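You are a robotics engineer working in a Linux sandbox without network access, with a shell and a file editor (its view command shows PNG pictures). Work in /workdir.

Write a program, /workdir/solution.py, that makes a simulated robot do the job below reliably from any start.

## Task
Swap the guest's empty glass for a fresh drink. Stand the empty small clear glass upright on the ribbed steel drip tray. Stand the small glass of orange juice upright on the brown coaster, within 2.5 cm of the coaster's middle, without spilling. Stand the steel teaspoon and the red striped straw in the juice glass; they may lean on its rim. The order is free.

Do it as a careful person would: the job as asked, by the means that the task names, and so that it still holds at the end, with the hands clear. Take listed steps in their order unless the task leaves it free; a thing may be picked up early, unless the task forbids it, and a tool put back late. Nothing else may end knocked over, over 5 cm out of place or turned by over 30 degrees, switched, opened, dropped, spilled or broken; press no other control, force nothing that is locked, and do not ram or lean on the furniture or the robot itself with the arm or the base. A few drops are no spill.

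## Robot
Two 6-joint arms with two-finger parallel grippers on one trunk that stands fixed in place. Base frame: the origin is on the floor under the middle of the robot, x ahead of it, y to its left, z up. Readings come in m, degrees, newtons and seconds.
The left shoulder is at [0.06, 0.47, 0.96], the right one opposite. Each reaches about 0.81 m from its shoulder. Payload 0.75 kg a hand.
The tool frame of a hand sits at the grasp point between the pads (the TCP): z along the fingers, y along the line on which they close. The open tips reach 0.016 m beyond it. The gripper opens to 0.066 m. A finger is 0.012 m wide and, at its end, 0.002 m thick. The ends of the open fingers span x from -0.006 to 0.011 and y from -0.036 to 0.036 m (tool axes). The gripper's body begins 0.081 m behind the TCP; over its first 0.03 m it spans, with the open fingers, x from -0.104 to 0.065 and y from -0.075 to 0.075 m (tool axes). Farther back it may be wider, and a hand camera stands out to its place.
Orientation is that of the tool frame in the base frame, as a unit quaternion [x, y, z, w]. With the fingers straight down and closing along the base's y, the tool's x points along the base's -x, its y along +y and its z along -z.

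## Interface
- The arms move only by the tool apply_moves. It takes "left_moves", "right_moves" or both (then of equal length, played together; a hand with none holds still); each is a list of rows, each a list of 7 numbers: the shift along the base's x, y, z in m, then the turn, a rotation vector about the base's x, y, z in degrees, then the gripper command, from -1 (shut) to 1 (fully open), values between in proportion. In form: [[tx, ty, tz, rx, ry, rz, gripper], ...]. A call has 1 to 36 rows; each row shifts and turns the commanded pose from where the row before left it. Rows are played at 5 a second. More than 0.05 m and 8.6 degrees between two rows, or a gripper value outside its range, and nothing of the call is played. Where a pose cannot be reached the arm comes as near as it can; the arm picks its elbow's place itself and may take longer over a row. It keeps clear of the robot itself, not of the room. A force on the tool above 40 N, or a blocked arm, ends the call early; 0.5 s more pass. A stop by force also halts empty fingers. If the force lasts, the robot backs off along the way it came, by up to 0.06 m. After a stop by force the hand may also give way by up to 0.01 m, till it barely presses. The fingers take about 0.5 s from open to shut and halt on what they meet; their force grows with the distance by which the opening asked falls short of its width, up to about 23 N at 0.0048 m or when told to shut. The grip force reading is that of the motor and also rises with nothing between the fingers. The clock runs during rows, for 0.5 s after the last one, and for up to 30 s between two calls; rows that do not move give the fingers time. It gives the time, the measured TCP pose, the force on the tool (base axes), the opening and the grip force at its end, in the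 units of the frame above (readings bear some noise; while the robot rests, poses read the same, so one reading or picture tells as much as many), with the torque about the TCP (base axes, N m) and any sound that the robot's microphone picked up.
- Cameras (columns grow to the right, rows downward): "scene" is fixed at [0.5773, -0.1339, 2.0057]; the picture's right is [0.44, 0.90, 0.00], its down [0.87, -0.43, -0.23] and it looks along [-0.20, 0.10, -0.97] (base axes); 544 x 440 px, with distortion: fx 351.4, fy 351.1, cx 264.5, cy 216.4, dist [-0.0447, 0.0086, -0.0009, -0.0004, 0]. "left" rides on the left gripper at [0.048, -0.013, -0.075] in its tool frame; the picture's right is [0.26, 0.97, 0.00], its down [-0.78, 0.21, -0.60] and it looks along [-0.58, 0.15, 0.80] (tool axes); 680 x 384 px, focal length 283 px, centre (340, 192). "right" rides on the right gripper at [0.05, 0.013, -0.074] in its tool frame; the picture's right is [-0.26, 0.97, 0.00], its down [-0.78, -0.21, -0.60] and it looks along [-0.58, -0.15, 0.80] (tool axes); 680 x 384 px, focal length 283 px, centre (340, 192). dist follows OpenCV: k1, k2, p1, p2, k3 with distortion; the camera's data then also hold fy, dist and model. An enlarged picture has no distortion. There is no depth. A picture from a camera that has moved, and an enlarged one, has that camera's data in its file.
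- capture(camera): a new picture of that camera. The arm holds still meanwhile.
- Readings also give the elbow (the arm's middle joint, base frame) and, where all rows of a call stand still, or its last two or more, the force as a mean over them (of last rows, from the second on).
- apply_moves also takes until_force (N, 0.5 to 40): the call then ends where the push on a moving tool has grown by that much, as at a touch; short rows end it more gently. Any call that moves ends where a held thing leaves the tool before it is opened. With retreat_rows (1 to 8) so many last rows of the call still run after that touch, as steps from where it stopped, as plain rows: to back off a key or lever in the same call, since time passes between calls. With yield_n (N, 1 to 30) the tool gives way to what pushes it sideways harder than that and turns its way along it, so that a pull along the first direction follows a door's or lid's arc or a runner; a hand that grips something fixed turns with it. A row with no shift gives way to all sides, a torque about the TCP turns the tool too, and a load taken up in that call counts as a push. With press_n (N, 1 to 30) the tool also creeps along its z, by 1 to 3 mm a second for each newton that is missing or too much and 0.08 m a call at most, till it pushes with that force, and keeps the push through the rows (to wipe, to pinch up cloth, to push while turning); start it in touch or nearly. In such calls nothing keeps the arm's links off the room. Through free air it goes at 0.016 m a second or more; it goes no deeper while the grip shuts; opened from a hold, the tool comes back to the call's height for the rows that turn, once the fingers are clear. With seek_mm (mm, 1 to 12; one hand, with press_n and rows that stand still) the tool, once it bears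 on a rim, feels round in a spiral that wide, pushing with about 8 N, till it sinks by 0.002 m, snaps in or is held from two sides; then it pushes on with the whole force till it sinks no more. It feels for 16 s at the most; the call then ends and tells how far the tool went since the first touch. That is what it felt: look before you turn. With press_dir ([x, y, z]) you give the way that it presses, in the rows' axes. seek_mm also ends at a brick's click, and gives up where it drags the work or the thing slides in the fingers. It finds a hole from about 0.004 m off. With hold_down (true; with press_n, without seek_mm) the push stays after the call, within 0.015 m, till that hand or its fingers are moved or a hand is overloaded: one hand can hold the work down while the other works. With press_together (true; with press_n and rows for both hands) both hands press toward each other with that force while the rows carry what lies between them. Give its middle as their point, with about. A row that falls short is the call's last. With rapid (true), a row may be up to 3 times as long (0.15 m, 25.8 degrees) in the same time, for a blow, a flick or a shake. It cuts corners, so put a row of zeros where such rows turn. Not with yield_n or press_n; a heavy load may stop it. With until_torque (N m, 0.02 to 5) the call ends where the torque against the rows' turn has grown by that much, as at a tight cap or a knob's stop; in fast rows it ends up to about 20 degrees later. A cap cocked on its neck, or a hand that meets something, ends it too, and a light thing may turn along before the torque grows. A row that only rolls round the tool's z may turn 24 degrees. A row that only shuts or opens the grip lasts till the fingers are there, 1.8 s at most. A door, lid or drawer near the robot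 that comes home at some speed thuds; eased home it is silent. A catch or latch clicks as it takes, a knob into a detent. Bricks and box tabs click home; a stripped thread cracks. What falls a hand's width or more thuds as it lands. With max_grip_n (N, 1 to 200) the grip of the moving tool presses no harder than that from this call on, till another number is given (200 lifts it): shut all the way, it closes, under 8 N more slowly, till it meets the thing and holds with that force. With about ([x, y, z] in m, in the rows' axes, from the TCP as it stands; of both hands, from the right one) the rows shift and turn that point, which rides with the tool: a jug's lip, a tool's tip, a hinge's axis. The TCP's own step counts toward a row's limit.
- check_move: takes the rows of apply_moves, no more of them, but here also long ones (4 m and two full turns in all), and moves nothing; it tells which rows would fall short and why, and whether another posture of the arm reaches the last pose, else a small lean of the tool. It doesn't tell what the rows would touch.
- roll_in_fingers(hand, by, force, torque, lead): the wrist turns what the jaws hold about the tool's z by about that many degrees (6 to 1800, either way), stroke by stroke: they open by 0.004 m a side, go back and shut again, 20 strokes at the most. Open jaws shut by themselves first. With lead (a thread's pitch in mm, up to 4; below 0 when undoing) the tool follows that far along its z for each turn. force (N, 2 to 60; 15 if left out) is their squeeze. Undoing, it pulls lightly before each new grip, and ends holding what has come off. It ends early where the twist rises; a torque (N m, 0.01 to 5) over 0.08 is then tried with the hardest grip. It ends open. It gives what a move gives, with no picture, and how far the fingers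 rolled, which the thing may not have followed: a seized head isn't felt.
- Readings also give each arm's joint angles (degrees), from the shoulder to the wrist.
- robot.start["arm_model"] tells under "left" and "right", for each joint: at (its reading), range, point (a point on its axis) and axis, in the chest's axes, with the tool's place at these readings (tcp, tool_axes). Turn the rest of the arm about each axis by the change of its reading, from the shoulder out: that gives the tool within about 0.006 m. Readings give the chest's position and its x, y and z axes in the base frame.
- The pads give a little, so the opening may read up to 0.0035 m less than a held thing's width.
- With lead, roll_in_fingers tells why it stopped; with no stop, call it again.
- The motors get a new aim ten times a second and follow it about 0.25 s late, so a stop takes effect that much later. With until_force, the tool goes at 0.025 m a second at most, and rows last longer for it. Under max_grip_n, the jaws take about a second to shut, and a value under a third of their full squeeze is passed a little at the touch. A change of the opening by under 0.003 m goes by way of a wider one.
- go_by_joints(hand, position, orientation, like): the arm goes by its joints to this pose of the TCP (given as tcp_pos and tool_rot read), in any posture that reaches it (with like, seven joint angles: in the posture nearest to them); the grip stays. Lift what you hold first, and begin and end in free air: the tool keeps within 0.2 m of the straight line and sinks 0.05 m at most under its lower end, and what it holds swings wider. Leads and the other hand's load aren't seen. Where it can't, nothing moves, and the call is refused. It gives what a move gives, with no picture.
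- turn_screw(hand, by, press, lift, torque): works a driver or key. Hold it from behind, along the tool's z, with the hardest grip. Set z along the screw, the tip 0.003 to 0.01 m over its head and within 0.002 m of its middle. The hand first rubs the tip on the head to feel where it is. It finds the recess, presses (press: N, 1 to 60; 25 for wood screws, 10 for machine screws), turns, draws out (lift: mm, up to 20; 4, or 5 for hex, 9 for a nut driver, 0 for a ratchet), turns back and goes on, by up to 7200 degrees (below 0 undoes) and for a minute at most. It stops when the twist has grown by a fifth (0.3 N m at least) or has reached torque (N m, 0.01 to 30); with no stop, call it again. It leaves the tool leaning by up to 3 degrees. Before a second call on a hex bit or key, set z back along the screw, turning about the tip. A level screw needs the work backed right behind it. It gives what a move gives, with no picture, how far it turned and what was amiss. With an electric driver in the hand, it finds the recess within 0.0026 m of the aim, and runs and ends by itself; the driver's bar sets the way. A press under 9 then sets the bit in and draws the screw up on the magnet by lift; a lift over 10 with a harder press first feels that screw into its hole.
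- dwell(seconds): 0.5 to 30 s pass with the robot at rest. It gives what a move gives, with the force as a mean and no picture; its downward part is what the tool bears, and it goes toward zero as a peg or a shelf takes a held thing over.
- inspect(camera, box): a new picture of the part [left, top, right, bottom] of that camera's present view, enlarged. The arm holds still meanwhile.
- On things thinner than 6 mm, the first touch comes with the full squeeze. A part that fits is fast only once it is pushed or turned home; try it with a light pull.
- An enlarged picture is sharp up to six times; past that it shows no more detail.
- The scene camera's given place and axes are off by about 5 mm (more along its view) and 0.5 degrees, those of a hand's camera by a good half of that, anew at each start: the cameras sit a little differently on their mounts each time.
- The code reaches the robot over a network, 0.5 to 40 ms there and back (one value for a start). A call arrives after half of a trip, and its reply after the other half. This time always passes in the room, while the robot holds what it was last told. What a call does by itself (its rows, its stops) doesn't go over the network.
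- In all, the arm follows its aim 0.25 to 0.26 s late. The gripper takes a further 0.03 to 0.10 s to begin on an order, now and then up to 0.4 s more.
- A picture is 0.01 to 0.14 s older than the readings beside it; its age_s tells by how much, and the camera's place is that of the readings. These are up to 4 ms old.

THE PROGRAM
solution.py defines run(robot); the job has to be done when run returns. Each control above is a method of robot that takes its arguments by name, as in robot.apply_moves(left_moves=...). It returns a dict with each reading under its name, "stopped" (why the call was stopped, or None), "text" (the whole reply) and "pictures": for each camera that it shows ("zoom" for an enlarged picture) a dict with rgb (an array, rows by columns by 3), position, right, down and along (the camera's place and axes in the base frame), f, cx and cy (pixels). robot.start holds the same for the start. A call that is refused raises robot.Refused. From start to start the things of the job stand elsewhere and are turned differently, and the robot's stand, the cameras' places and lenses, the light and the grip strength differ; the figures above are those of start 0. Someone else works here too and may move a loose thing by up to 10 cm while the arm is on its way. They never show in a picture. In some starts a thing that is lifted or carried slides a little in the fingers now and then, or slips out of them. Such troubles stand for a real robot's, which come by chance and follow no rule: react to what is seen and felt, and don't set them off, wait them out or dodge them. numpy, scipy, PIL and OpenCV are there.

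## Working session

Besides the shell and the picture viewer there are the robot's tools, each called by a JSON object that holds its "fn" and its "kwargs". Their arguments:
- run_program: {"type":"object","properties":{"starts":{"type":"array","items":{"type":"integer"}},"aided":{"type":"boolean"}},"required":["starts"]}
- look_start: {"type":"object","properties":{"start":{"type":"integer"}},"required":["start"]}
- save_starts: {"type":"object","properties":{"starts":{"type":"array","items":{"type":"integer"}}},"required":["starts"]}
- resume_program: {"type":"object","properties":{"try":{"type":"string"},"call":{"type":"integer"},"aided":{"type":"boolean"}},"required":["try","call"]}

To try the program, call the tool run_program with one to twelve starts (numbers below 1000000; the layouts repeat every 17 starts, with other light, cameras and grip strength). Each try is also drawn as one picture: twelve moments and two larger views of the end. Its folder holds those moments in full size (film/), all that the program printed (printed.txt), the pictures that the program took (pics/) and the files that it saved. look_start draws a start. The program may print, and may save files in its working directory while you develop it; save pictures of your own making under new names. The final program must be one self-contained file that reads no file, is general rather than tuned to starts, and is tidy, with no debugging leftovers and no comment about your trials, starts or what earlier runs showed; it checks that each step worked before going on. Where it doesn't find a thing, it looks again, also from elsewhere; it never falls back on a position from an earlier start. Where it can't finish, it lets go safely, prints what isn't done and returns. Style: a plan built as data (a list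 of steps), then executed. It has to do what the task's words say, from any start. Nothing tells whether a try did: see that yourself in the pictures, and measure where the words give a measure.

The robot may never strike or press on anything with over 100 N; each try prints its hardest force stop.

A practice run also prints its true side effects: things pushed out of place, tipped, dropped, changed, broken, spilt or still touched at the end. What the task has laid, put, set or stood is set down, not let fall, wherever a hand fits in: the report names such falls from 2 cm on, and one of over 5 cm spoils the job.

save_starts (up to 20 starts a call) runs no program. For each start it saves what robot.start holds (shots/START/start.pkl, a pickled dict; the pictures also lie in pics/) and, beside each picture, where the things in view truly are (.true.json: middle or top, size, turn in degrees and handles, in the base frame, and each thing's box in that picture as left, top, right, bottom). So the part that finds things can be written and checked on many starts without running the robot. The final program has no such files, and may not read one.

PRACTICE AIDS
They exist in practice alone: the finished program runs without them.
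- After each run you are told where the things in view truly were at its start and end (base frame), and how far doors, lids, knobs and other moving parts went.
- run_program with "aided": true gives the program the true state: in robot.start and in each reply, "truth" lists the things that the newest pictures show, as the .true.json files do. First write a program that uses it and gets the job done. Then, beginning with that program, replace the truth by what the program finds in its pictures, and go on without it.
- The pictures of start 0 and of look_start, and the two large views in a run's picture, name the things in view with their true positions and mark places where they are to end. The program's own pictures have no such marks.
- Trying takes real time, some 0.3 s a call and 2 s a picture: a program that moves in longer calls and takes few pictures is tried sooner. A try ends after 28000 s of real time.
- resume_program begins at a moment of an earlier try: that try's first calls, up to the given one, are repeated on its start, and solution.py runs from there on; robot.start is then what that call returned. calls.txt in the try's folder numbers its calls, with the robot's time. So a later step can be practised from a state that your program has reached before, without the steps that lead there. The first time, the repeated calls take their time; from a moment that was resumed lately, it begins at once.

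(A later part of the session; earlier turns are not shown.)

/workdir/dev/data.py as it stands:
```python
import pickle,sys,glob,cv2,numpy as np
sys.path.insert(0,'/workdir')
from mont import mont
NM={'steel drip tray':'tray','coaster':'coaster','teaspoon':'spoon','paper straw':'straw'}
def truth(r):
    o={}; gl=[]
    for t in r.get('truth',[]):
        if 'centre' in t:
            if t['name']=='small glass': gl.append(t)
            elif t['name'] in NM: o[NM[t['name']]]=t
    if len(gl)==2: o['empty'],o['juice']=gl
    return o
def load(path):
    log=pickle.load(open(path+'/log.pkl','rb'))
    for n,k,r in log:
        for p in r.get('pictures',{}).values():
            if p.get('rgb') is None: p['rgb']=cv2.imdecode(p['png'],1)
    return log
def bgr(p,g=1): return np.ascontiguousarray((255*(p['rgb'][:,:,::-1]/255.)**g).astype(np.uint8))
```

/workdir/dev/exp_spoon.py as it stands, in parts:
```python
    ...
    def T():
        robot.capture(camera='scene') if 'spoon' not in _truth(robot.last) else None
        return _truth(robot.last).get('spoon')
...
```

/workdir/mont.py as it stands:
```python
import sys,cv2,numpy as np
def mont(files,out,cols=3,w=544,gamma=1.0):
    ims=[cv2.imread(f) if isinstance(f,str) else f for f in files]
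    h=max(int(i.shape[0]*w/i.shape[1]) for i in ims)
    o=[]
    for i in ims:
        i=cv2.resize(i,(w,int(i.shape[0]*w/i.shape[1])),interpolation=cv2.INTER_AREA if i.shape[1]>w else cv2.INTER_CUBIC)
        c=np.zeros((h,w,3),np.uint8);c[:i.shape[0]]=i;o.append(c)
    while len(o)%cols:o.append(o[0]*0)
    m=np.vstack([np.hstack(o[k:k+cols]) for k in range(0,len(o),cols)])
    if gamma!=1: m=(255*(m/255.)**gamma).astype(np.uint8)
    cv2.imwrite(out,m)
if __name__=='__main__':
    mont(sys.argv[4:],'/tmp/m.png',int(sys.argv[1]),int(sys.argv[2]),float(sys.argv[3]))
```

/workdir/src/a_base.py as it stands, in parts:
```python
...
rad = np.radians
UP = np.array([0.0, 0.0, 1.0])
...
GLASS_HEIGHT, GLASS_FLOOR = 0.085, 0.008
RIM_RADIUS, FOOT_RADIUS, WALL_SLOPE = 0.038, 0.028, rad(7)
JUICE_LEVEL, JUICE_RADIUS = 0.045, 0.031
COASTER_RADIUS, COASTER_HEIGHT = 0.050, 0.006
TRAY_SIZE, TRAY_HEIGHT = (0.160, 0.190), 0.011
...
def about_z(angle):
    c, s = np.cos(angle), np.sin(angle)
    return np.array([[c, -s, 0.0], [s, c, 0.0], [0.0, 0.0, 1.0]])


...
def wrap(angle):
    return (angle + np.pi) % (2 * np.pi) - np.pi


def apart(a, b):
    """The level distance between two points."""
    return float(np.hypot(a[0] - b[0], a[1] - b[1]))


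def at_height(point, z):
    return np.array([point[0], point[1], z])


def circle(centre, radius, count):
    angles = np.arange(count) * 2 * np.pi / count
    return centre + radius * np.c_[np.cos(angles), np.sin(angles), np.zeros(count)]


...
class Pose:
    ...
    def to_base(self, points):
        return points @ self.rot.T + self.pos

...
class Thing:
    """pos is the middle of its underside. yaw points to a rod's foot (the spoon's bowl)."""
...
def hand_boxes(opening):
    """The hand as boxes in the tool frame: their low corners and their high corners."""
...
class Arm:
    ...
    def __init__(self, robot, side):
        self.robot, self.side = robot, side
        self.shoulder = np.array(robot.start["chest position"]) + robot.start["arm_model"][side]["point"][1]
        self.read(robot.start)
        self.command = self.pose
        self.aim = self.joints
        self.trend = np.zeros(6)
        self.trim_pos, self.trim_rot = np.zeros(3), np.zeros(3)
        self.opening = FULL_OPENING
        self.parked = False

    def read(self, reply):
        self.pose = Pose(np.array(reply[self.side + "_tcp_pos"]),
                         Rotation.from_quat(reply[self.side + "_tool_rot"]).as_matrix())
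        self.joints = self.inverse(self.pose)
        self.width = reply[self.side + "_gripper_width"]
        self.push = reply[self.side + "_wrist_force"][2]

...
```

```bash
cd /workdir && cat > dev/exp_eval.py <<'EOF'
import json,glob,sys,numpy as np,collections
rows=[]
for f in sorted(glob.glob(f'runs/{sys.argv[1]}_start*/exp.txt')):
    for l in open(f):
        r=json.loads(l); r['s']=f.split('start')[1][:2]; rows.append(r)
for r in sorted(rows,key=lambda r:(r['want'],r['force'],r['pitch'])):
    s=f"{r['s']} {r['want']} F{r['force']} p{r['pitch']} r{r['roll']} f{int(r['flip'])} t0={r['t0']['tilt']}"
    if 'ease' in r: s+=f" F{r['touch'][1]:.0f}>{r['ease'][1]:.0f} dz{(r['ease'][0]-r['touch'][0])*1e3:.0f}"
    if 'shut' in r: s+=f" w{r['shut'][0]*1e3:.1f}"
    k='high' if 'high' in r else 'lift'
    if k in r:
        w,t,m=r[k]; s+=f">{w*1e3:.1f} tilt{t['tilt']} dz{(t['centre'][2]-np.mean(m,0)[2])*1e3:.0f}"
    if 'trouble' in r: s+=' T:'+r['trouble'][22:75]
    print(s)
EOF
python3 dev/exp_eval.py 007
```

```text
17 0.088 F10 p0 r0 f0 t0=5 F16>0 dz0 w6.7>6.7 tilt1 dz0
17 0.088 F10 p0 r7 f0 t0=0 F14>0 dz0 w6.4>6.4 tilt7 dz-2
18 0.088 F10 p0 r0 f1 t0=0 F21>-1 dz0 w6.0>6.0 tilt2 dz2
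21 0.088 F10 p0 r0 f1 t0=13 F19>-4 dz0 w5.9>5.9 tilt5 dz3
21 0.088 F10 p0 r0 f1 t0=5 F17>-3 dz0 w6.2>6.2 tilt16 dz2
22 0.088 F10 p0 r0 f0 t0=0 F13>-4 dz0 w6.1>6.1 tilt5 dz1
22 0.088 F10 p0 r0 f1 t0=5 F4>-5 dz0 w0.0>0.0 tilt18 dz-41
23 0.088 F10 p0 r0 f0 t0=0 F18>1 dz0 w6.3>6.3 tilt0 dz-1
24 0.088 F10 p0 r0 f1 t0=5 F17>-4 dz1 w6.3>6.3 tilt6 dz1
24 0.088 F10 p0 r0 f1 t0=18 F16>-0 dz0 w6.1>6.1 tilt17 dz5
24 0.088 F10 p0 r-7 f0 t0=18 F20>0 dz0 w5.8>2.3 tilt86 dz-3
26 0.088 F10 p0 r14 f0 t0=5 F13>0 dz0 w2.1>0.0 tilt18 dz-66 T: stopped in row 1 (right hand): the held thing left t
26 0.088 F10 p0 r0 f1 t0=5 F18>-4 dz0 w5.9>5.9 tilt2 dz2
26 0.088 F10 p0 r0 f0 t0=5 F14>-3 dz0 w6.7>6.7 tilt2 dz2
21 0.088 F10 p10 r0 f0 t0=18 F20>-1 dz0 w6.1>5.8 tilt17 dz3
25 0.088 F10 p10 r0 f0 t0=5 F18>-0 dz0 w6.4>6.4 tilt9 dz1
27 0.088 F10 p10 r0 f0 t0=13 F20>-5 dz1 w6.5>6.4 tilt11 dz4
18 0.088 F10 p20 r0 f1 t0=5 F21>-0 dz-0 w6.1>6.1 tilt6 dz7
18 0.088 F10 p20 r0 f0 t0=5 F19>0 dz0 w6.4>6.4 tilt6 dz4
20 0.088 F10 p20 r0 f1 t0=5 F17>-4 dz0 w6.4>6.3 tilt7 dz2
25 0.088 F10 p20 r0 f1 t0=13 F19>-2 dz1 w6.7>6.7 tilt2 dz5
27 0.088 F10 p20 r0 f1 t0=13 F20>1 dz0 w6.6>6.6 tilt10 dz6
20 0.088 F10 p30 r0 f0 t0=5 F16>-3 dz3 w6.1>6.1 tilt18 dz-4
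20 0.088 F10 p30 r-7 f1 t0=18 F14>-2 dz0 w5.7>5.7 tilt21 dz4
21 0.088 F10 p30 r0 f1 t0=5 F19>2 dz1 w6.0>6.0 tilt13 dz2
25 0.088 F10 p30 r0 f1 t0=5 F20>-4 dz0 w6.0>6.0 tilt21 dz7
26 0.088 F10 p30 r0 f0 t0=0 F1>-5 dz0 w6.6>6.6 tilt6 dz3
28 0.088 F200 p-15 r7 f0 t0=0 F20>-4 dz0 w1.7>1.7 tilt76 dz-2
17 0.088 F200 p0 r0 f1 t0=5 F17>-2 dz0 w5.5>5.5 tilt4 dz1
17 0.088 F200 p0 r7 f1 t0=13 F14>-6 dz1 w2.0>2.0 tilt80 dz5
18 0.088 F200 p0 r0 f1 t0=5 F21>-5 dz-0 w5.8>5.8 tilt6 dz3
21 0.088 F200 p0 r0 f1 t0=18 F12>-0 dz0 w5.5>5.5 tilt18 dz5
22 0.088 F200 p0 r0 f0 t0=0 F5>-5 dz0 w5.8>5.8 tilt5 dz1
22 0.088 F200 p0 r0 f1 t0=18 F5>-1 dz-1 w5.5>5.5 tilt20 dz7
25 0.088 F200 p0 r0 f0 t0=0 F19>1 dz0 w6.6>6.6 tilt5 dz1
18 0.088 F200 p10 r0 f1 t0=5 F23>0 dz0 w5.6>5.6 tilt7 dz6
23 0.088 F200 p10 r7 f1 t0=0 F18>-2 dz0 w5.6>5.6 tilt1 dz-2
27 0.088 F200 p10 r0 f0 t0=13 F21>-4 dz1 w6.0>6.0 tilt7 dz4
27 0.088 F200 p10 r0 f0 t0=13 F22>1 dz0 w6.0>6.0 tilt8 dz5
18 0.088 F200 p20 r0 f0 t0=0 F19>1 dz-0 w5.8>5.8 tilt5 dz3
20 0.088 F200 p20 r0 f1 t0=0 F16>-5 dz0 w6.1>6.1 tilt8 dz1
27 0.088 F200 p20 r0 f1 t0=13 F15>0 dz0 w5.6>5.6 tilt11 dz7
19 0.088 F200 p30 r21 f0 t0=5 F18>-4 dz0 w0.0>0.0 tilt13 dz-32
23 0.088 F200 p30 r7 f1 t0=5 F16>-2 dz0 w5.2>5.2 tilt10 dz1
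25 0.098 F10 p-25 r-7 f1 t0=0 F12>-3 dz2 w6.3>6.3 tilt0 dz-6
26 0.098 F10 p-25 r7 f0 t0=18 F19>-5 dz0 w7.6>7.6 tilt11 dz3
18 0.098 F10 p0 r0 f0 t0=0 F20>1 dz0 w6.9>6.9 tilt1 dz1
22 0.098 F10 p0 r0 f1 t0=5 F19>-5 dz0 w6.4>6.4 tilt8 dz3
22 0.098 F10 p0 r0 f0 t0=13 F12>-1 dz0 w6.8>6.7 tilt6 dz5
24 0.098 F10 p0 r0 f1 t0=0 F19>-1 dz0 w6.3>6.3 tilt1 dz0
24 0.098 F10 p0 r0 f1 t0=5 F20>-0 dz0 w6.2>6.2 tilt15 dz2
17 0.098 F10 p10 r0 f0 t0=5 F16>-1 dz0 w7.0>7.0 tilt6 dz-0
18 0.098 F10 p10 r0 f1 t0=5 F18>-1 dz-0 w6.8>6.8 tilt6 dz4
21 0.098 F10 p10 r0 f0 t0=18 F17>-3 dz1 w7.1>7.1 tilt16 dz3
21 0.098 F10 p20 r0 f0 t0=18 F22>1 dz0 w7.0>7.0 tilt19 dz3
23 0.098 F10 p20 r0 f0 t0=5 F18>-5 dz0 w7.1>7.1 tilt4 dz-1
23 0.098 F10 p20 r0 f0 t0=0 F17>-4 dz1 w6.8>6.8 tilt3 dz-3
26 0.098 F10 p20 r0 f0 t0=5 F15>2 dz0 w7.4>7.4 tilt4 dz1
28 0.098 F10 p20 r0 f0 t0=0 F20>-2 dz0 w2.2>2.2 tilt92 dz1
28 0.098 F10 p20 r0 f1 t0=5 F20>-0 dz1 w6.5>6.5 tilt16 dz3
17 0.098 F10 p30 r0 f0 t0=0 F18>0 dz0 w6.9>6.9 tilt5 dz-4
17 0.098 F10 p30 r0 f0 t0=5 F19>-1 dz1 w6.9>6.9 tilt4 dz-3
19 0.098 F10 p30 r0 f0 t0=0 F14>-3 dz0 w6.8>6.8 tilt1 dz-10
19 0.098 F10 p30 r14 f0 t0=13 F16>-0 dz0 w2.2>1.6 tilt83 dz-27
21 0.098 F10 p30 r0 f0 t0=18 F18>-0 dz0 w1.8>1.8 tilt93 dz5
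27 0.098 F10 p30 r0 f1 t0=18 F13>-1 dz0 w6.9>6.5 tilt22 dz9
28 0.098 F10 p30 r0 f0 t0=0 F19>-1 dz1 w7.4>7.4 tilt1 dz-2
17 0.098 F200 p0 r7 f1 t0=5 F16>1 dz0 w6.2>6.2 tilt6 dz-1
22 0.098 F200 p0 r0 f1 t0=13 F19>-4 dz0 w6.6>6.6 tilt5 dz5
24 0.098 F200 p0 r0 f1 t0=5 F20>-4 dz0 w6.4>6.4 tilt6 dz1
26 0.098 F200 p0 r0 f0 t0=3 F14>-3 dz0 w6.8>6.8 tilt6 dz2
17 0.098 F200 p10 r0 f1 t0=5 F21>-1 dz0 w6.5>6.5 tilt5 dz2
18 0.098 F200 p10 r0 f0 t0=5 F20>-1 dz0 w6.9>6.9 tilt6 dz4
20 0.098 F200 p10 r-7 f1 t0=3 F14>-4 dz0 w6.9>6.9 tilt3 dz2
21 0.098 F200 p10 r0 f1 t0=18 F21>1 dz0 w6.5>6.3 tilt14 dz5
22 0.098 F200 p10 r-7 f0 t0=5 F14>1 dz0 w6.1>6.1 tilt13 dz5
25 0.098 F200 p10 r0 f1 t0=5 F19>-2 dz0 w6.6>6.6 tilt6 dz3
18 0.098 F200 p20 r0 f0 t0=0 F21>-0 dz0 w7.1>7.1 tilt4 dz3
20 0.098 F200 p20 r0 f0 t0=18 F17>-1 dz0 w6.7>6.7 tilt10 dz3
23 0.098 F200 p20 r0 f0 t0=0 F18>-5 dz0 w6.7>6.7 tilt1 dz-3
19 0.098 F200 p30 r7 f1 t0=0 F16>2 dz1 w0.0>0.0 tilt5 dz-31
19 0.098 F200 p30 r21 f0 t0=5 F23>2 dz1 w0.2>0.2 tilt13 dz-31
20 0.098 F200 p30 r-7 f1 t0=18 F14>-1 dz0 w1.8>1.8 tilt85 dz9
23 0.098 F200 p30 r7 f1 t0=0 F14>-3 dz1 w6.6>6.6 tilt2 dz-1
27 0.106 F10 p-35 r-7 f1 t0=0 F16>2 dz0 w1.7>1.7 tilt82 dz2
17 0.106 F10 p-25 r0 f1 t0=18 F18>2 dz0 w6.7>6.7 tilt3 dz-0
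24 0.106 F10 p0 r0 f1 t0=0 F19>-3 dz1 w7.1>7.1 tilt5 dz-1
24 0.106 F10 p0 r0 f1 t0=0 F21>0 dz0 w7.2>7.2 tilt5 dz1
26 0.106 F10 p0 r0 f1 t0=5 F20>2 dz0 w7.3>7.3 tilt6 dz2
28 0.106 F10 p0 r0 f0 t0=13 F18>2 dz0 w7.2>7.2 tilt13 dz3
28 0.106 F10 p0 r0 f0 t0=13 F22>-3 dz1 w7.2>7.2 tilt16 dz2
20 0.106 F10 p10 r0 f0 t0=0 F16>-3 dz0 w7.9>7.9 tilt3 dz0
20 0.106 F10 p10 r-7 f1 t0=5 F1>-4 dz7 w0.0>0.0 tilt5 dz-46
23 0.106 F10 p10 r0 f0 t0=0 F18>-5 dz0 w7.6>7.6 tilt2 dz-2
19 0.106 F10 p20 r7 f1 t0=13 F17>-2 dz1 w0.0>0.0 tilt0 dz-34
27 0.106 F10 p20 r0 f0 t0=13 F18>-3 dz1 w7.5>7.5 tilt6 dz4
28 0.106 F10 p20 r0 f0 t0=0 F21>-4 dz1 w7.0>2.0 tilt92 dz2
17 0.106 F10 p30 r0 f0 t0=5 F18>-1 dz0 w7.5>7.5 tilt4 dz-3
19 0.106 F10 p30 r14 f0 t0=18 F14>-2 dz0 w7.1>7.0 tilt46 dz-27 T: stopped in row 5 (right hand): the held thing left t
25 0.106 F10 p30 r0 f0 t0=5 F21>-2 dz0 w7.3>7.3 tilt20 dz1
18 0.106 F200 p-35 r0 f1 t0=0 F13>0 dz0 w6.8>6.8 tilt2 dz3
24 0.106 F200 p-35 r0 f1 t0=0 F17>-2 dz0 w6.7>6.7 tilt5 dz0
28 0.106 F200 p-35 r0 f0 t0=0 F8>-3 dz0 w0.0>0.0 tilt5 dz-41
21 0.106 F200 p-15 r-7 f1 t0=0 F14>-4 dz0 w1.3>1.7 tilt85 dz1
28 0.106 F200 p-15 r7 f0 t0=18 F18>-3 dz1 w6.9 T: stopped in row 4 (right hand): the held thing left t
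21 0.106 F200 p0 r0 f1 t0=18 F19>-4 dz1 w6.5>6.5 tilt16 dz5
22 0.106 F200 p0 r0 f0 t0=0 F19>-3 dz0 w6.8>6.8 tilt11 dz1
22 0.106 F200 p0 r0 f0 t0=18 F18>-1 dz0 w1.3>1.3 tilt87 dz9
24 0.106 F200 p0 r0 f1 t0=0 F20>-0 dz0 w7.3>7.3 tilt5 dz0
24 0.106 F200 p0 r0 f1 t0=0 F20>-4 dz0 w7.0>7.0 tilt2 dz1
20 0.106 F200 p20 r0 f1 t0=0 F16>-1 dz0 w7.0>6.9 tilt1 dz1
26 0.106 F200 p20 r0 f0 t0=5 F15>-3 dz0 w7.3>7.3 tilt6 dz2
20 0.106 F200 p30 r0 f1 t0=0 F12>-4 dz0 w7.0>7.0 tilt1 dz0
21 0.106 F200 p30 r0 f0 t0=5 F19>-0 dz0 w7.4>7.4 tilt5 dz-1
25 0.106 F200 p30 r7 f1 t0=13 F19>-1 dz0 w1.7>1.3 tilt75 dz2
26 0.106 F200 p30 r7 f1 t0=0 F17>-3 dz0 w6.7>6.7 tilt3 dz5
27 0.106 F200 p30 r-7 f1 t0=13 F16>1 dz0 w6.9>6.8 tilt16 dz7
24 0.116 F10 p0 r0 f1 t0=5 F14>-4 dz0 w7.9>7.9 tilt6 dz1
25 0.116 F10 p0 r0 f1 t0=13 F21>-5 dz1 w1.7>1.7 tilt84 dz7
23 0.116 F10 p10 r0 f0 t0=13 F18>-2 dz0 w5.3 T: stopped in row 3 (right hand): the held thing left t
27 0.116 F10 p10 r0 f1 t0=18 F17>-3 dz0 w7.2>7.2 tilt16 dz6
27 0.116 F10 p10 r0 f1 t0=13 F20>-3 dz0 w0.0>0.0 tilt13 dz-38
28 0.116 F10 p10 r0 f0 t0=0 F23>-6 dz1 w0.0>0.0 tilt0 dz-39
19 0.116 F10 p20 r-7 f1 t0=0 F16>-6 dz2 w0.0>0.0 tilt0 dz-41
19 0.116 F10 p30 r7 f1 t0=18 F14>-3 dz3 w0.1>0.1 tilt18 dz-29
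26 0.116 F10 p30 r0 f0 t0=5 F6>-6 dz-1 w0.0>0.0 tilt5 dz-38
27 0.116 F10 p30 r0 f1 t0=18 F12>-5 dz1 w4.3>0.1 tilt18 dz-35
28 0.116 F200 p-35 r0 f0 t0=0 F7>-2 dz0 w0.1>0.1 tilt18 dz-39
28 0.116 F200 p-15 r7 f0 t0=5 F17>-5 dz1 w0.3>0.3 tilt0 dz-41
17 0.116 F200 p0 r7 f1 t0=0 F16>-1 dz0 w7.5>7.4 tilt6 dz-2
22 0.116 F200 p0 r-7 f1 t0=18 F20>-4 dz2 w0.1>0.1 tilt18 dz-39
22 0.116 F200 p0 r-7 f1 t0=13 F18>-1 dz0 w0.0>0.0 tilt13 dz-37
23 0.116 F200 p0 r0 f0 t0=0 F18>-2 dz0 w8.3>8.3 tilt1 dz-1
25 0.116 F200 p0 r0 f0 t0=13 F20>-5 dz1 w7.7>1.9 tilt85 dz-1
25 0.116 F200 p0 r0 f0 t0=18 F21>-1 dz0 w8.2>8.2 tilt9 dz6
18 0.116 F200 p10 r0 f1 t0=5 F19>-2 dz0 w7.3>7.3 tilt3 dz6
19 0.116 F200 p20 r-7 f0 t0=0 F5>-0 dz0 w0.0>0.0 tilt0 dz-38
25 0.116 F200 p20 r0 f1 t0=13 F20>-0 dz0 w0.1>0.1 tilt13 dz-31
26 0.116 F200 p20 r0 f0 t0=5 F19>1 dz0 w7.8>7.7 tilt5 dz0
19 0.116 F200 p30 r7 f1 t0=13 F9>-2 dz0 w1.4>1.4 tilt79 dz-1
19 0.116 F200 p30 r14 f0 t0=13 F21>-0 dz1 w0.1>0.1 tilt5 dz-22
20 0.116 F200 p30 r0 f0 t0=0 F15>-3 dz0 w8.2>8.2 tilt0 dz-2
23 0.116 F200 p30 r7 f1 t0=0 F15>-4 dz0 w7.7>7.7 tilt16 dz-11
23 0.116 F200 p30 r7 f1 t0=0 F13>-2 dz0 w7.5>7.5 tilt4 dz-1
```

```bash
cd /workdir && cat > /tmp/t6.py <<'EOF'
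import sys,re; sys.path.insert(0,'dev')
from data import *
for s in range(17,29):
    log=pickle.load(open(f'runs/006_start{s}/log.pkl','rb')); T=truth(log[-1][2]); g=np.array(T['juice']['centre']); o=f'{s} glass-coaster {np.round((g-T["coaster"]["centre"])[:2]*1e3)} '
    for n,L in(('spoon',.14),('straw',.197)):
        t=T[n]; c=np.array(t['centre'])-g; z=t['foot_top_z']; el=np.arcsin(min(1,(z[1]-z[0]-.003)/L))
        u=np.array([np.cos(np.radians(t['yaw'])),np.sin(np.radians(t['yaw'])),0]); u*=np.sign(u@c)
        foot=c-u*L/2*np.cos(el); rim=foot+u*(.991-z[0])/np.tan(el)
        o+=f'| {n} lean {90-np.degrees(el):.0f} footz {z[0]} foot r {np.hypot(*foot[:2])*1e3:.0f} ({foot@u*1e3:.0f}) rim r {np.hypot(*rim[:2])*1e3:.0f} '
    print(o)
EOF
python3 /tmp/t6.py
```

```text
17 glass-coaster [ 3. -1.] | spoon lean 30 footz 0.909 foot r 19 (-18) rim r 30 | straw lean 39 footz 0.921 foot r 25 (-24) rim r 34 
18 glass-coaster [  2. -10.] | spoon lean 83 footz 0.897 foot r 175 (172) rim r 898 | straw lean 36 footz 0.913 foot r 24 (-24) rim r 32 
19 glass-coaster [4. 4.] | spoon lean 26 footz 0.907 foot r 14 (-14) rim r 27 | straw lean 35 footz 0.914 foot r 23 (-22) rim r 33 
20 glass-coaster [ 2. -2.] | spoon lean 30 footz 0.908 foot r 18 (-18) rim r 31 | straw lean 36 footz 0.914 foot r 25 (-24) rim r 32 
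21 glass-coaster [2. 4.] | spoon lean 31 footz 0.909 foot r 19 (-19) rim r 30 | straw lean 37 footz 0.919 foot r 24 (-23) rim r 32 
22 glass-coaster [-7.  6.] | spoon lean 28 footz 0.907 foot r 16 (-15) rim r 29 | straw lean 36 footz 0.916 foot r 24 (-23) rim r 32 
23 glass-coaster [ 7. -7.] | spoon lean 36 footz 0.912 foot r 24 (-24) rim r 34 | straw lean 33 footz 0.913 foot r 23 (-21) rim r 31 
24 glass-coaster [2. 6.] | spoon lean 31 footz 0.909 foot r 19 (-19) rim r 30 | straw lean 35 footz 0.917 foot r 25 (-21) rim r 33 
25 glass-coaster [-11.  -4.] | spoon lean 22 footz 0.905 foot r 9 (-9) rim r 25 | straw lean 28 footz 0.916 foot r 26 (-24) rim r 17 
26 glass-coaster [  2. -10.] | spoon lean 27 footz 0.907 foot r 17 (-15) rim r 28 | straw lean 33 footz 0.914 foot r 24 (-24) rim r 25 
27 glass-coaster [ 8. -5.] | spoon lean 25 footz 0.906 foot r 13 (-13) rim r 27 | straw lean 27 footz 0.914 foot r 25 (-24) rim r 16 
28 glass-coaster [ 0. -1.] | spoon lean 24 footz 0.907 foot r 13 (-11) rim r 27 | straw lean 37 footz 0.915 foot r 25 (-25) rim r 32 
```

```bash
cd /workdir && cat > src/b_vision.py <<'EOF'

# ---------------------------------------------------------------- seeing

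def project(picture, points):
    rays = points - picture["position"]
    depth = np.maximum(rays @ picture["along"], 0.004)
    return np.stack([picture["cx"] + picture["f"] * (rays @ picture["right"]) / depth,
                     picture["cy"] + picture["f"] * (rays @ picture["down"]) / depth], axis=-1)


def ramp(value, low, high):
    return np.clip((value - low) / (high - low), 0, 1)


class TopView:
    """A picture redrawn as if taken from above, true to scale at the height of its centre.

    Its layers tell how well each cell fits a colour, or ("edge") the doubled angle of an edge in it.
    """

    def __init__(self, picture, centre, half, cell, hidden=()):
        self.eye, self.centre, self.cell = np.array(picture["position"]), centre, cell
        self.middle = int(half / cell)
        x, y = np.mgrid[-self.middle:self.middle + 1, -self.middle:self.middle + 1] * cell
        self.places = centre + np.dstack([x, y, 0 * x])
        pixels = project(picture, self.places).astype(np.float32)
        clear = np.ones(picture["rgb"].shape[:2], np.uint8)
        for corners in hidden:
            cv2.fillConvexPoly(clear, cv2.convexHull(project(picture, corners).astype(np.int32)), 0)
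        self.seen = cv2.erode(cv2.remap(clear, pixels, None, cv2.INTER_NEAREST), np.ones((5, 5)),
                              borderValue=0).astype(np.float32)
        self.rgb = cv2.remap(picture["rgb"], pixels, None, cv2.INTER_LINEAR, borderMode=cv2.BORDER_REPLICATE)
        self.layers = {name: layer * self.seen for name, layer in self.find_layers().items()}

    def blur(self, layer, width):
        return cv2.GaussianBlur(layer, (0, 0), width / self.cell)

    def find_layers(self):
        rgb = self.blur(self.rgb.astype(np.float32), 0.0005)
        r, g, b = np.moveaxis(rgb, 2, 0) + 4
        green, blue = g / r, b / r
        red = ramp(green, 0.62, 0.48) * ramp(blue - green, -0.25, -0.15) * ramp(blue - green, 0.35, 0.2)
        bright = np.log(rgb + 15)
        dx, dy = cv2.Scharr(bright, -1, 0, 1, scale=1 / 32), cv2.Scharr(bright, -1, 1, 0, scale=1 / 32)
        along, across, power = (self.blur(part.sum(axis=2), 0.0008)
                                for part in (dx * dx - dy * dy, 2 * dx * dy, dx * dx + dy * dy))
        noise = 2 * np.median(power[self.seen > 0]) if self.seen.any() else 0.0
        return {"orange": ramp(blue, 0.32, 0.18) * ramp(green, 0.33, 0.42) * ramp(r, 25, 45),
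                "cork": ramp(blue, 0.2, 0.35) * ramp(blue, 0.95, 0.8) * ramp(green, 0.9, 0.82) * ramp(green, 0.45, 0.55),
                "red": np.minimum(1, 3 * self.blur(red, 0.0015)),
                "edge": (along + 1j * across) / (power + noise + 1e-4)}

    def spread(self, heights):
        """How much larger things at these heights are drawn."""
        return (self.eye[2] - self.centre[2]) / np.maximum(self.eye[2] - heights, 0.01)

    def flatten(self, points):
        return self.eye + (points - self.eye) * self.spread(points[..., 2:])

    def match(self, part, points, tangents, shifts):
        """How well a part of a shape fits, shifted by each pair of these shifts along x and y."""
        weights = part.weights
        if tangents is not None:
            ways = self.flatten(points + 0.001 * tangents) - self.flatten(points)
            weights = -weights * np.exp(-2j * np.arctan2(ways[:, 1], ways[:, 0]))
        cells = (self.flatten(points) - self.centre)[:, :2, None] + self.spread(points[:, 2, None, None]) * shifts
        cells = np.clip(np.rint(cells / self.cell).astype(int) + self.middle, 0, 2 * self.middle)
        rows, columns = cells[:, 0, :, None], cells[:, 1, None, :]
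        found = np.tensordot(weights.astype(np.complex64), self.layers[part.layer][rows, columns], 1).real
        unseen = np.tensordot(part.weights.clip(0).astype(np.float32), 1 - self.seen[rows, columns], 1)
        return np.maximum((found + UNSEEN_FIT * unseen) / part.weights.clip(0).sum(), 0.01)

    def fit(self, thing, shape, reach, step, yaws=(0.0,), rises=(0.0,)):
        """The thing, shifted by up to reach, turned and raised to where its shape fits best."""
        shifts = step * np.arange(-round(reach / step), round(reach / step) + 1)
        best = replace(thing, score=0.0)
        for yaw, rise in product(thing.yaw + np.array(yaws), rises):
            pose, scores = Pose(thing.pos + rise * UP, about_z(yaw)), 1.0
            for part in shape:
                tangents = None if part.tangents is None else part.tangents @ pose.rot.T
                scores = scores * self.match(part, pose.to_base(part.points), tangents, shifts) ** (1 / len(shape))
            row, column = np.unravel_index(scores.argmax(), scores.shape)
            if scores[row, column] > best.score:
                best = replace(thing, pos=pose.pos + [shifts[row], shifts[column], 0], yaw=wrap(yaw),
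                               score=float(scores[row, column]))
        return best


UNSEEN_FIT = 0.2


@dataclass
class Part:
    """Points of a shape at which a layer is to be found, or (weight below 0) not to be."""
    layer: str
    points: np.ndarray
    weights: np.ndarray
    tangents: np.ndarray = None


def patch(layer, inside, outside):
    weights = np.r_[np.full(len(inside), 1 / len(inside)), np.full(len(outside), -0.7 / len(outside))]
    return Part(layer, np.vstack([inside, outside]), weights)


def edges(*curves):
    points = np.vstack(curves)
    return Part("edge", points, np.ones(len(points)), np.vstack([np.gradient(curve, axis=0) for curve in curves]))


def segment(start, end, count):
    return np.linspace(start, end, count, dtype=float)


def spoon_shape():
    x = np.linspace(-0.064, 0.018, 15)
    half = np.interp(x, [-0.064, -0.04, 0.0, 0.018], [0.0040, 0.0039, 0.0025, 0.0020])
    z = np.interp(x, [-0.064, -0.045, 0.0, 0.018], [0.002, 0.004, 0.012, 0.012])
    tip = circle(np.array([-0.0655, 0.0, 0.002]), 0.004, 12)[4:9]
    bowl = circle(0 * UP, 1.0, 28)[np.r_[-12:13]] * [0.0222, 0.014, 0] + [0.0475, 0, 0.008]
    return [edges(np.c_[x, half, z], np.c_[x, -half, z], tip), edges(bowl)]


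def straw_shape():
    axis = segment([-0.096, 0, 0.003], [0.096, 0, 0.003], 33)
    beyond = np.repeat(segment([0.103, 0, 0.003], [0.115, 0, 0.003], 3), 2, axis=0)
    flanks = [axis[::3] + [0, side, 0] for side in (0.010, -0.010)]
    return [patch("red", axis, np.vstack([beyond, beyond * [-1, 1, 1], *flanks]))]


def tray_shape():
    (a, b), z = np.array(TRAY_SIZE) / 2 - 0.004, TRAY_HEIGHT
    ribs = [segment([x, -b + 0.01, z], [x, b - 0.01, z], 5) for x in np.linspace(-a + 0.004, a - 0.004, 15)]
    return [edges(*ribs), edges(*[segment([-a, y, z], [a, y, z], 10) for y in (-b - 0.003, b + 0.003)])]


def disc(centre, radius):
    return np.vstack([circle(centre, k * radius, count) for k, count in ((0.9, 20), (0.55, 8))])


RIM = edges(circle(GLASS_HEIGHT * UP, RIM_RADIUS - 0.001, 64))
JUICE = patch("orange", disc(JUICE_LEVEL * UP, JUICE_RADIUS), circle(JUICE_LEVEL * UP, JUICE_RADIUS + 0.005, 20))
SHAPES = {
    "empty": [RIM],
    "juice": [JUICE, edges(circle(JUICE_LEVEL * UP, JUICE_RADIUS, 40))],
    "coaster": [patch("cork", circle(COASTER_HEIGHT * UP, COASTER_RADIUS - 0.005, 32),
                      circle(COASTER_HEIGHT * UP, COASTER_RADIUS + 0.005, 32)),
                edges(circle(COASTER_HEIGHT * UP, COASTER_RADIUS, 48))],
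    "tray": tray_shape(),
    "spoon": spoon_shape(),
    "straw": straw_shape(),
}
SYMMETRY = {"spoon": 360, "straw": 180, "tray": 180}
EOF
cat > dev/vis.py <<'EOF'
import sys,time; sys.path.insert(0,'/workdir/dev')
from data import *
for f in ('a_base','b_vision','c_plan'): exec(open(f'/workdir/src/{f}.py').read())
def tthings(r): return {n:Thing(n,at_height(t['centre'],t['foot_top_z'][0]),rad(t['yaw'])) for n,t in truth(r).items()}
def showview(v,things=(),layer=None):
    im=np.ascontiguousarray((255*(v.rgb[:,:,::-1]/255.)**.6*(.3+.7*v.seen[...,None])).astype(np.uint8))
    if layer=='edge':
        e=v.layers['edge']; im=cv2.cvtColor(np.dstack([(np.angle(e)/np.pi*90+90),0*e.real+255,abs(e)*255]).astype(np.uint8),cv2.COLOR_HSV2BGR)
    elif layer: im=np.ascontiguousarray((255*np.dstack([v.layers['cork'],v.layers['orange'],v.layers['red']])).astype(np.uint8))
    for t,shape,col in things:
        for part in shape:
            c=(v.flatten(Pose(t.pos,about_z(t.yaw)).to_base(part.points[part.weights>0]))-v.centre)/v.cell+v.middle
            for r,q,_ in c: cv2.circle(im,(int(round(q)),int(round(r))),1,col,-1)
    return np.ascontiguousarray(im[::-1,::-1])
EOF
cat > /tmp/t7.py <<'EOF'
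exec(open('/workdir/dev/vis.py').read())
ims=[]
for s in (17,24,20):
    log=load(f'runs/006_start{s}')
    ps=[(r,p) for n,k,r in log[1:] for p in r.get('pictures',{}).values()]
    t=time.time(); v=TopView(ps[3][1],np.array([.53,.1,.9]),.25,.001); print(time.time()-t)
    ims+=[showview(v),showview(v,layer='c'),showview(v,layer='edge')]
mont(ims,'/tmp/m.png',3,501)
EOF
python3 /tmp/t7.py
```

```text
0.13615202903747559
0.07080435752868652
0.06889843940734863
```

View /tmp/m.png

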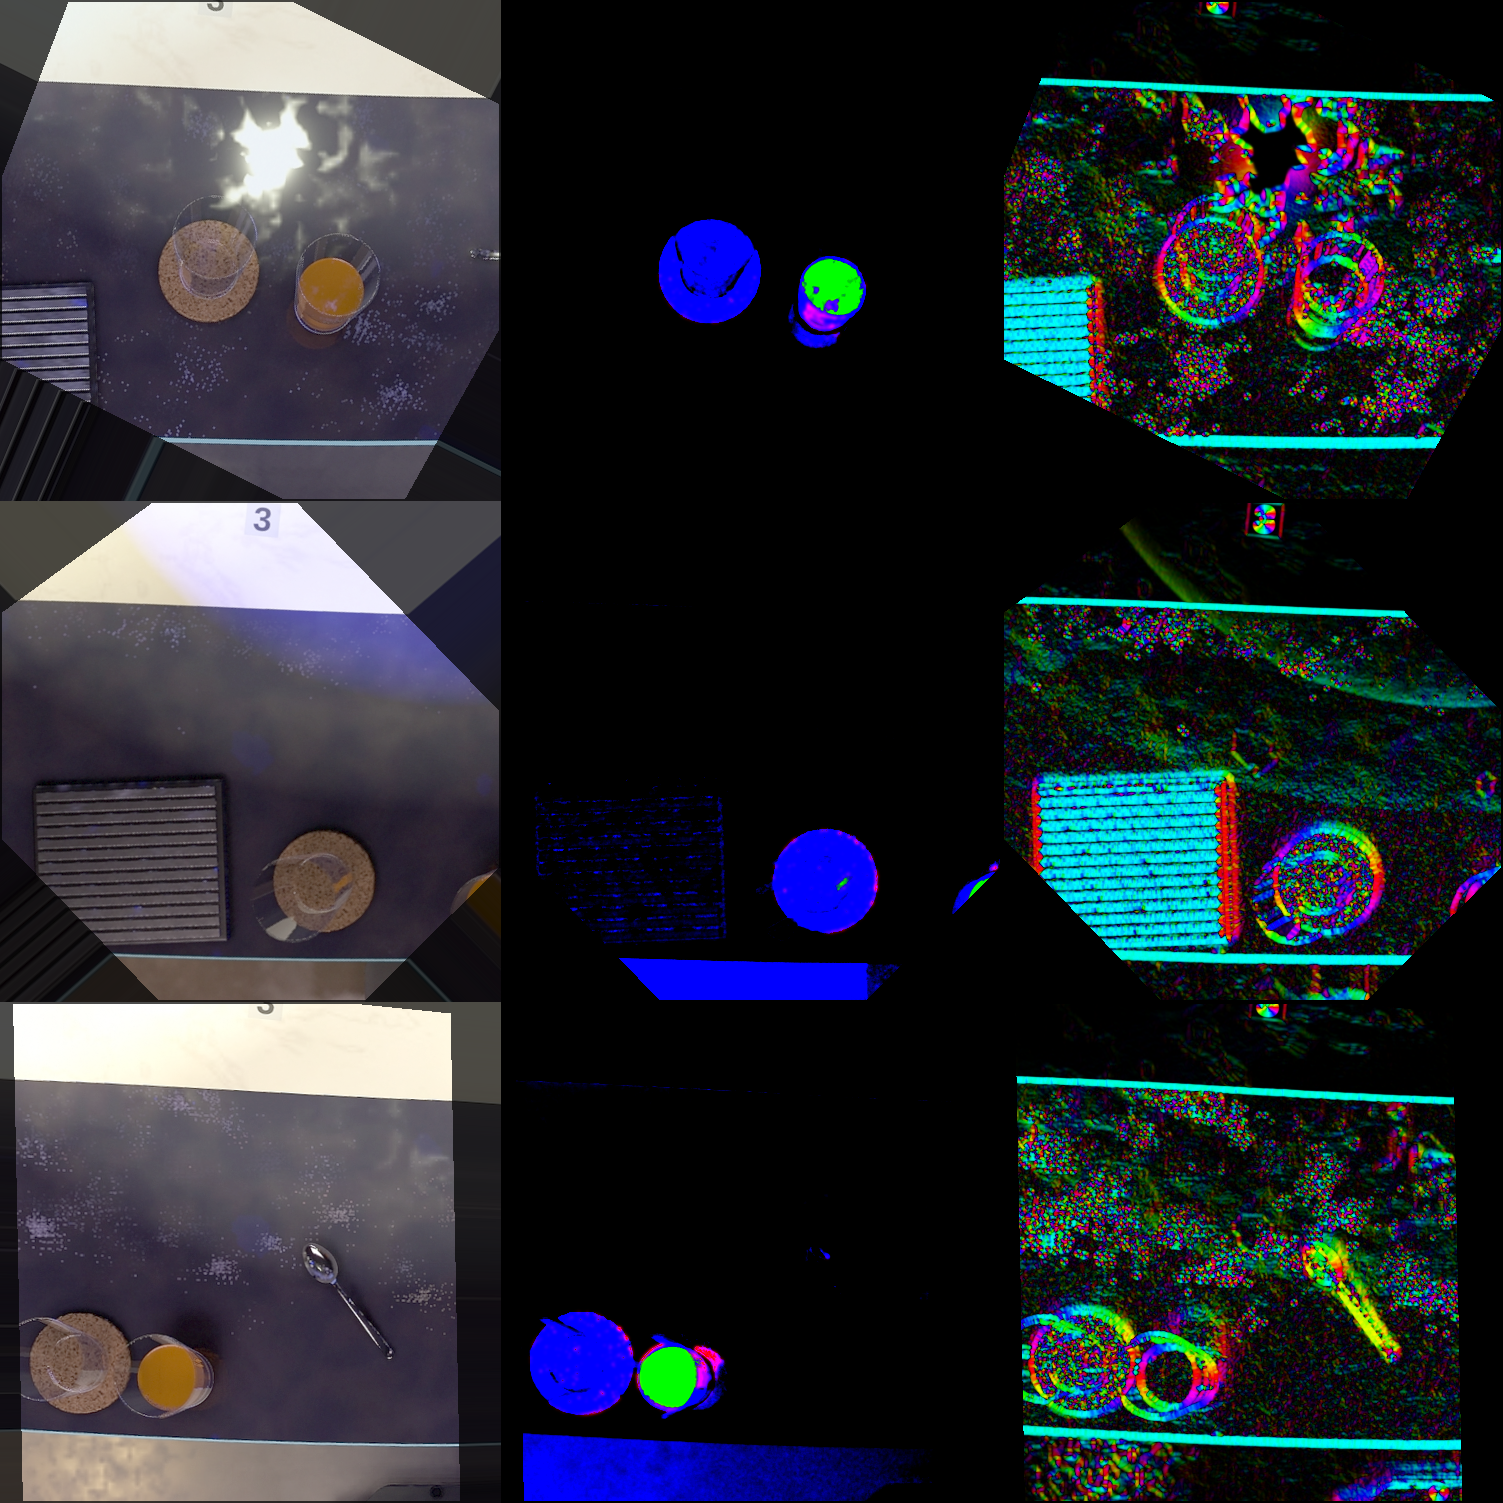

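```bash
cd /workdir && cat > /tmp/t8.py <<'EOF'
exec(open('/workdir/dev/vis.py').read())
import multiprocessing as mp
cv2.setNumThreads(1)
def one(s):
    log=load(f'runs/006_start{s}'); T=tthings(log[0][2])
    ps=[(r,p) for n,k,r in log[1:] for p in r.get('pictures',{}).values()]
    vs=[TopView(ps[1+i][1],np.array([.53,y,.9]),.33,.001) for i,y in enumerate((-.4,-.15,.1,.35))]
    o=f'{s} '
    for n,shape in SHAPES.items():
        t0=time.time(); good=[];bad=[]
        yaws=rad(np.arange(0,SYMMETRY.get(n,1),5 if n!='straw' else 3))
        for v in vs:
            for dx,dy in product((-.1,.1),(-.07,.07)):
                f=v.fit(Thing(n,v.centre+[dx,dy,T[n].pos[2]-.9]),shape,.1 ,.003,yaws)
                (good if apart(f.pos,T[n].pos)<.025 and (n not in SYMMETRY or abs(wrap((f.yaw-T[n].yaw)*360/SYMMETRY[n]))<.4) else bad).append(f)
        g=max(good,key=lambda f:f.score,default=None); bad=[b for b in bad if apart(b.pos,T[n].pos)>.04 and (n!='empty' or apart(b.pos,T['juice'].pos)>.03)]; b=max(bad,key=lambda f:f.score)
        o+=f'| {n} '+(f'{g.score:.2f} {np.round((g.pos-T[n].pos)[:2]*1e3).astype(int)}' if g else 'NONE')+f' /{b.score:.2f} '
    return o
with mp.Pool(2) as p:
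    t=time.time()
    for o in p.imap(one,range(17,29)): print(o,flush=True)
    print(time.time()-t)
EOF
python3 /tmp/t8.py
```

```text
17 | empty 0.50 [9 3] /0.42 | juice 0.67 [9 2] /0.21 | coaster 0.91 [9 3] /0.29 | tray 0.67 [-1  1] /0.23 | spoon 0.74 [10  0] /0.66 | straw 0.59 [13 -1] /0.20 
18 | empty 0.47 [-6  5] /0.33 | juice 0.93 [-8  5] /0.21 | coaster 0.87 [-9  5] /0.36 | tray 0.82 [4 7] /0.50 | spoon 0.69 [-8  5] /0.68 | straw 0.75 [-9 12] /0.29 
19 | empty 0.46 [ 6 -9] /0.37 | juice 0.90 [ 4 -5] /0.21 | coaster 0.94 [ 6 -6] /0.43 | tray 0.81 [  0 -17] /0.61 | spoon 0.81 [ 5 -7] /0.69 | straw 0.71 [  3 -11] /0.49 
20 | empty 0.43 [8 4] /0.32 | juice 0.75 [8 2] /0.21 | coaster 0.87 [8 4] /0.20 | tray 0.76 [11  3] /0.36 | spoon 0.74 [9 3] /0.65 | straw 0.71 [7 3] /0.24 
21 | empty 0.63 [3 2] /0.37 | juice 0.87 [3 5] /0.21 | coaster 0.94 [0 2] /0.33 | tray 0.69 [12 -5] /0.24 | spoon 0.58 [2 3] /0.66 | straw 0.68 [1 5] /0.47 
22 | empty 0.63 [-3  3] /0.32 | juice 0.96 [-4 -2] /0.20 | coaster 0.93 [-6 -3] /0.30 | tray 0.85 [-9  1] /0.39 | spoon 0.70 [-4 -3] /0.70 | straw 0.68 [-3 -1] /0.43 
23 | empty 0.45 [-3 -4] /0.64 | juice 0.72 [-4  1] /0.14 | coaster 0.92 [-3  0] /0.36 | tray 0.80 [ -6 -10] /0.35 | spoon 0.66 [-3 -5] /0.67 | straw 0.71 [-6 -3] /0.34 
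24 | empty NONE /0.30 | juice 0.88 [-6  3] /0.20 | coaster 0.91 [-7  3] /0.29 | tray 0.75 [-2  2] /0.31 | spoon 0.74 [-8  4] /0.68 | straw 0.64 [-4  5] /0.20 
25 | empty 0.63 [8 0] /0.33 | juice 0.86 [ 4 -2] /0.23 | coaster 0.95 [ 8 -2] /0.34 | tray 0.71 [17 -8] /0.44 | spoon 0.63 [ 6 -2] /0.66 | straw 0.66 [ 4 -1] /0.47 
26 | empty 0.32 [-10   6] /0.40 | juice 0.96 [-6  9] /0.20 | coaster 0.93 [-7  7] /0.31 | tray 0.81 [-4  5] /0.63 | spoon 0.77 [-6  8] /0.66 | straw 0.66 [-8  6] /0.20 
27 | empty 0.42 [18  9] /0.51 | juice 0.72 [3 4] /0.21 | coaster 0.94 [0 3] /0.27 | tray 0.79 [-3  3] /0.43 | spoon 0.78 [-1  1] /0.67 | straw 0.65 [-4  1] /0.28 
28 | empty 0.46 [6 1] /0.33 | juice 0.93 [6 0] /0.17 | coaster 0.93 [ 6 -2] /0.31 | tray 0.86 [ 8 -1] /0.41 | spoon 0.78 [7 1] /0.69 | straw 0.67 [0 1] /0.15 
370.88118982315063
```

```bash
cd /workdir && python3 - <<'EOF'
s=open('src/b_vision.py').read()
s=s.replace('''        rows, columns = cells[:, 0, :, None], cells[:, 1, None, :]
        found = np.tensordot(weights.astype(np.complex64), self.layers[part.layer][rows, columns], 1).real
        unseen = np.tensordot(part.weights.clip(0).astype(np.float32), 1 - self.seen[rows, columns], 1)
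''','''        cells = cells[:, 0, :, None] * len(self.seen) + cells[:, 1, None, :]
        layer = self.layers[part.layer]
        found = np.tensordot(weights.astype(layer.dtype), layer.take(cells), 1).real
        unseen = np.tensordot(part.weights.clip(0).astype(np.float32), 1 - self.seen.take(cells), 1)
''').replace(".astype(int) + self.middle",".astype(np.int32) + self.middle")
s=s.replace('''        noise = 2 * np.median(power[self.seen > 0]) if self.seen.any() else 0.0
''','''        noise = NOISE * np.median(power[self.seen > 0]) if self.seen.any() else 0.0
''').replace("(power + noise + 1e-4)","(PW * power + (1 - PW) * self.blur(power, WB) + noise + 1e-4 * (self.cell / 0.001) ** 2)")
s=s.replace("0.0005)\n        r, g","PRE)\n        r, g").replace("part.sum(axis=2), 0.0008)","part.sum(axis=2), POST)")
s=s.replace("UNSEEN_FIT = 0.2","UNSEEN_FIT = 0.2\nNOISE, PW, WB, PRE, POST = 2, 1.0, 0.003, 0.0005, 0.0008")
s=s.replace('''    bowl = circle(0 * UP, 1.0, 28)[np.r_[-12:13]] * [0.0222, 0.014, 0] + [0.0475, 0, 0.008]
''','''    radii = np.array([0.0222, 0.014, 0])
    normals = circle(0 * UP, 1.0, 28)[np.r_[-13:14]] * radii
    bowl = normals * radii / np.linalg.norm(normals, axis=1, keepdims=True) + [0.0475, 0, 0.008]
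''')
open('src/b_vision.py','w').write(s)
EOF
cat >> dev/vis.py <<'EOF'
def finger_corners(pose,opening):
    lo,hi=hand_boxes(opening)
    return [pose.to_base(np.array(list(product(*zip(a,b))))) for a,b in zip(lo[4:],hi[4:])]
def pose_of(r,side): return Pose(np.array(r[side+'_tcp_pos']),Rotation.from_quat(r[side+'_tool_rot']).as_matrix())
import re
def hand_samples(run,s):
    log=load(f'runs/{run}_start{s}'); out=[]; names=[]
    for l in open(f'runs/{run}_start{s}/printed.txt'):
        m=re.match(r'\[(\d+) \d+s\] (glass|rod) (\w+)',l)
        if m: names.append((int(m[1]),m[3]))
    for i,(n,k,r) in enumerate(log):
        if n=='capture' and k['camera']!='scene':
            name=[b for a,b in names if a<i][-1]; T=tthings(r); T2=tthings(log[i+1][2])
            if name in T: out.append((s,i,name,T[name],r['pictures'][k['camera']],log[i+1][2]['pictures']['zoom'],pose_of(log[i-1][2],k['camera'])))
    return out
EOF
cat > /tmp/t9.py <<'EOF'
exec(open('/workdir/dev/vis.py').read())
S=[x for s in range(17,29) for x in hand_samples('006',s)]
pickle.dump([(a,b,c,(t.pos,t.yaw),p,z,(o.pos,o.rot)) for a,b,c,t,p,z,o in S],open('/tmp/hand.pkl','wb'))
ims=[]
for s,i,n,t,p,z,pose in S:
    if n not in('empty','juice'): continue
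    v=TopView(p,t.pos+.085*UP,.09,.0005,finger_corners(pose,.066))
    f=v.fit(t,[RIM],.025,.0015,rises=np.arange(-.012,.0121,.003))
    im=showview(v,[(f,[RIM],(0,255,0))]); cv2.putText(im,f'{s} {n} {f.score:.2f} {np.round((f.pos-t.pos)*1e3).astype(int)}',(3,18),0,.55,(255,255,255),1); ims.append(im)
mont(ims,'/tmp/m.png',6,310)
EOF
python3 /tmp/t9.py
```

```text
(no output)
```

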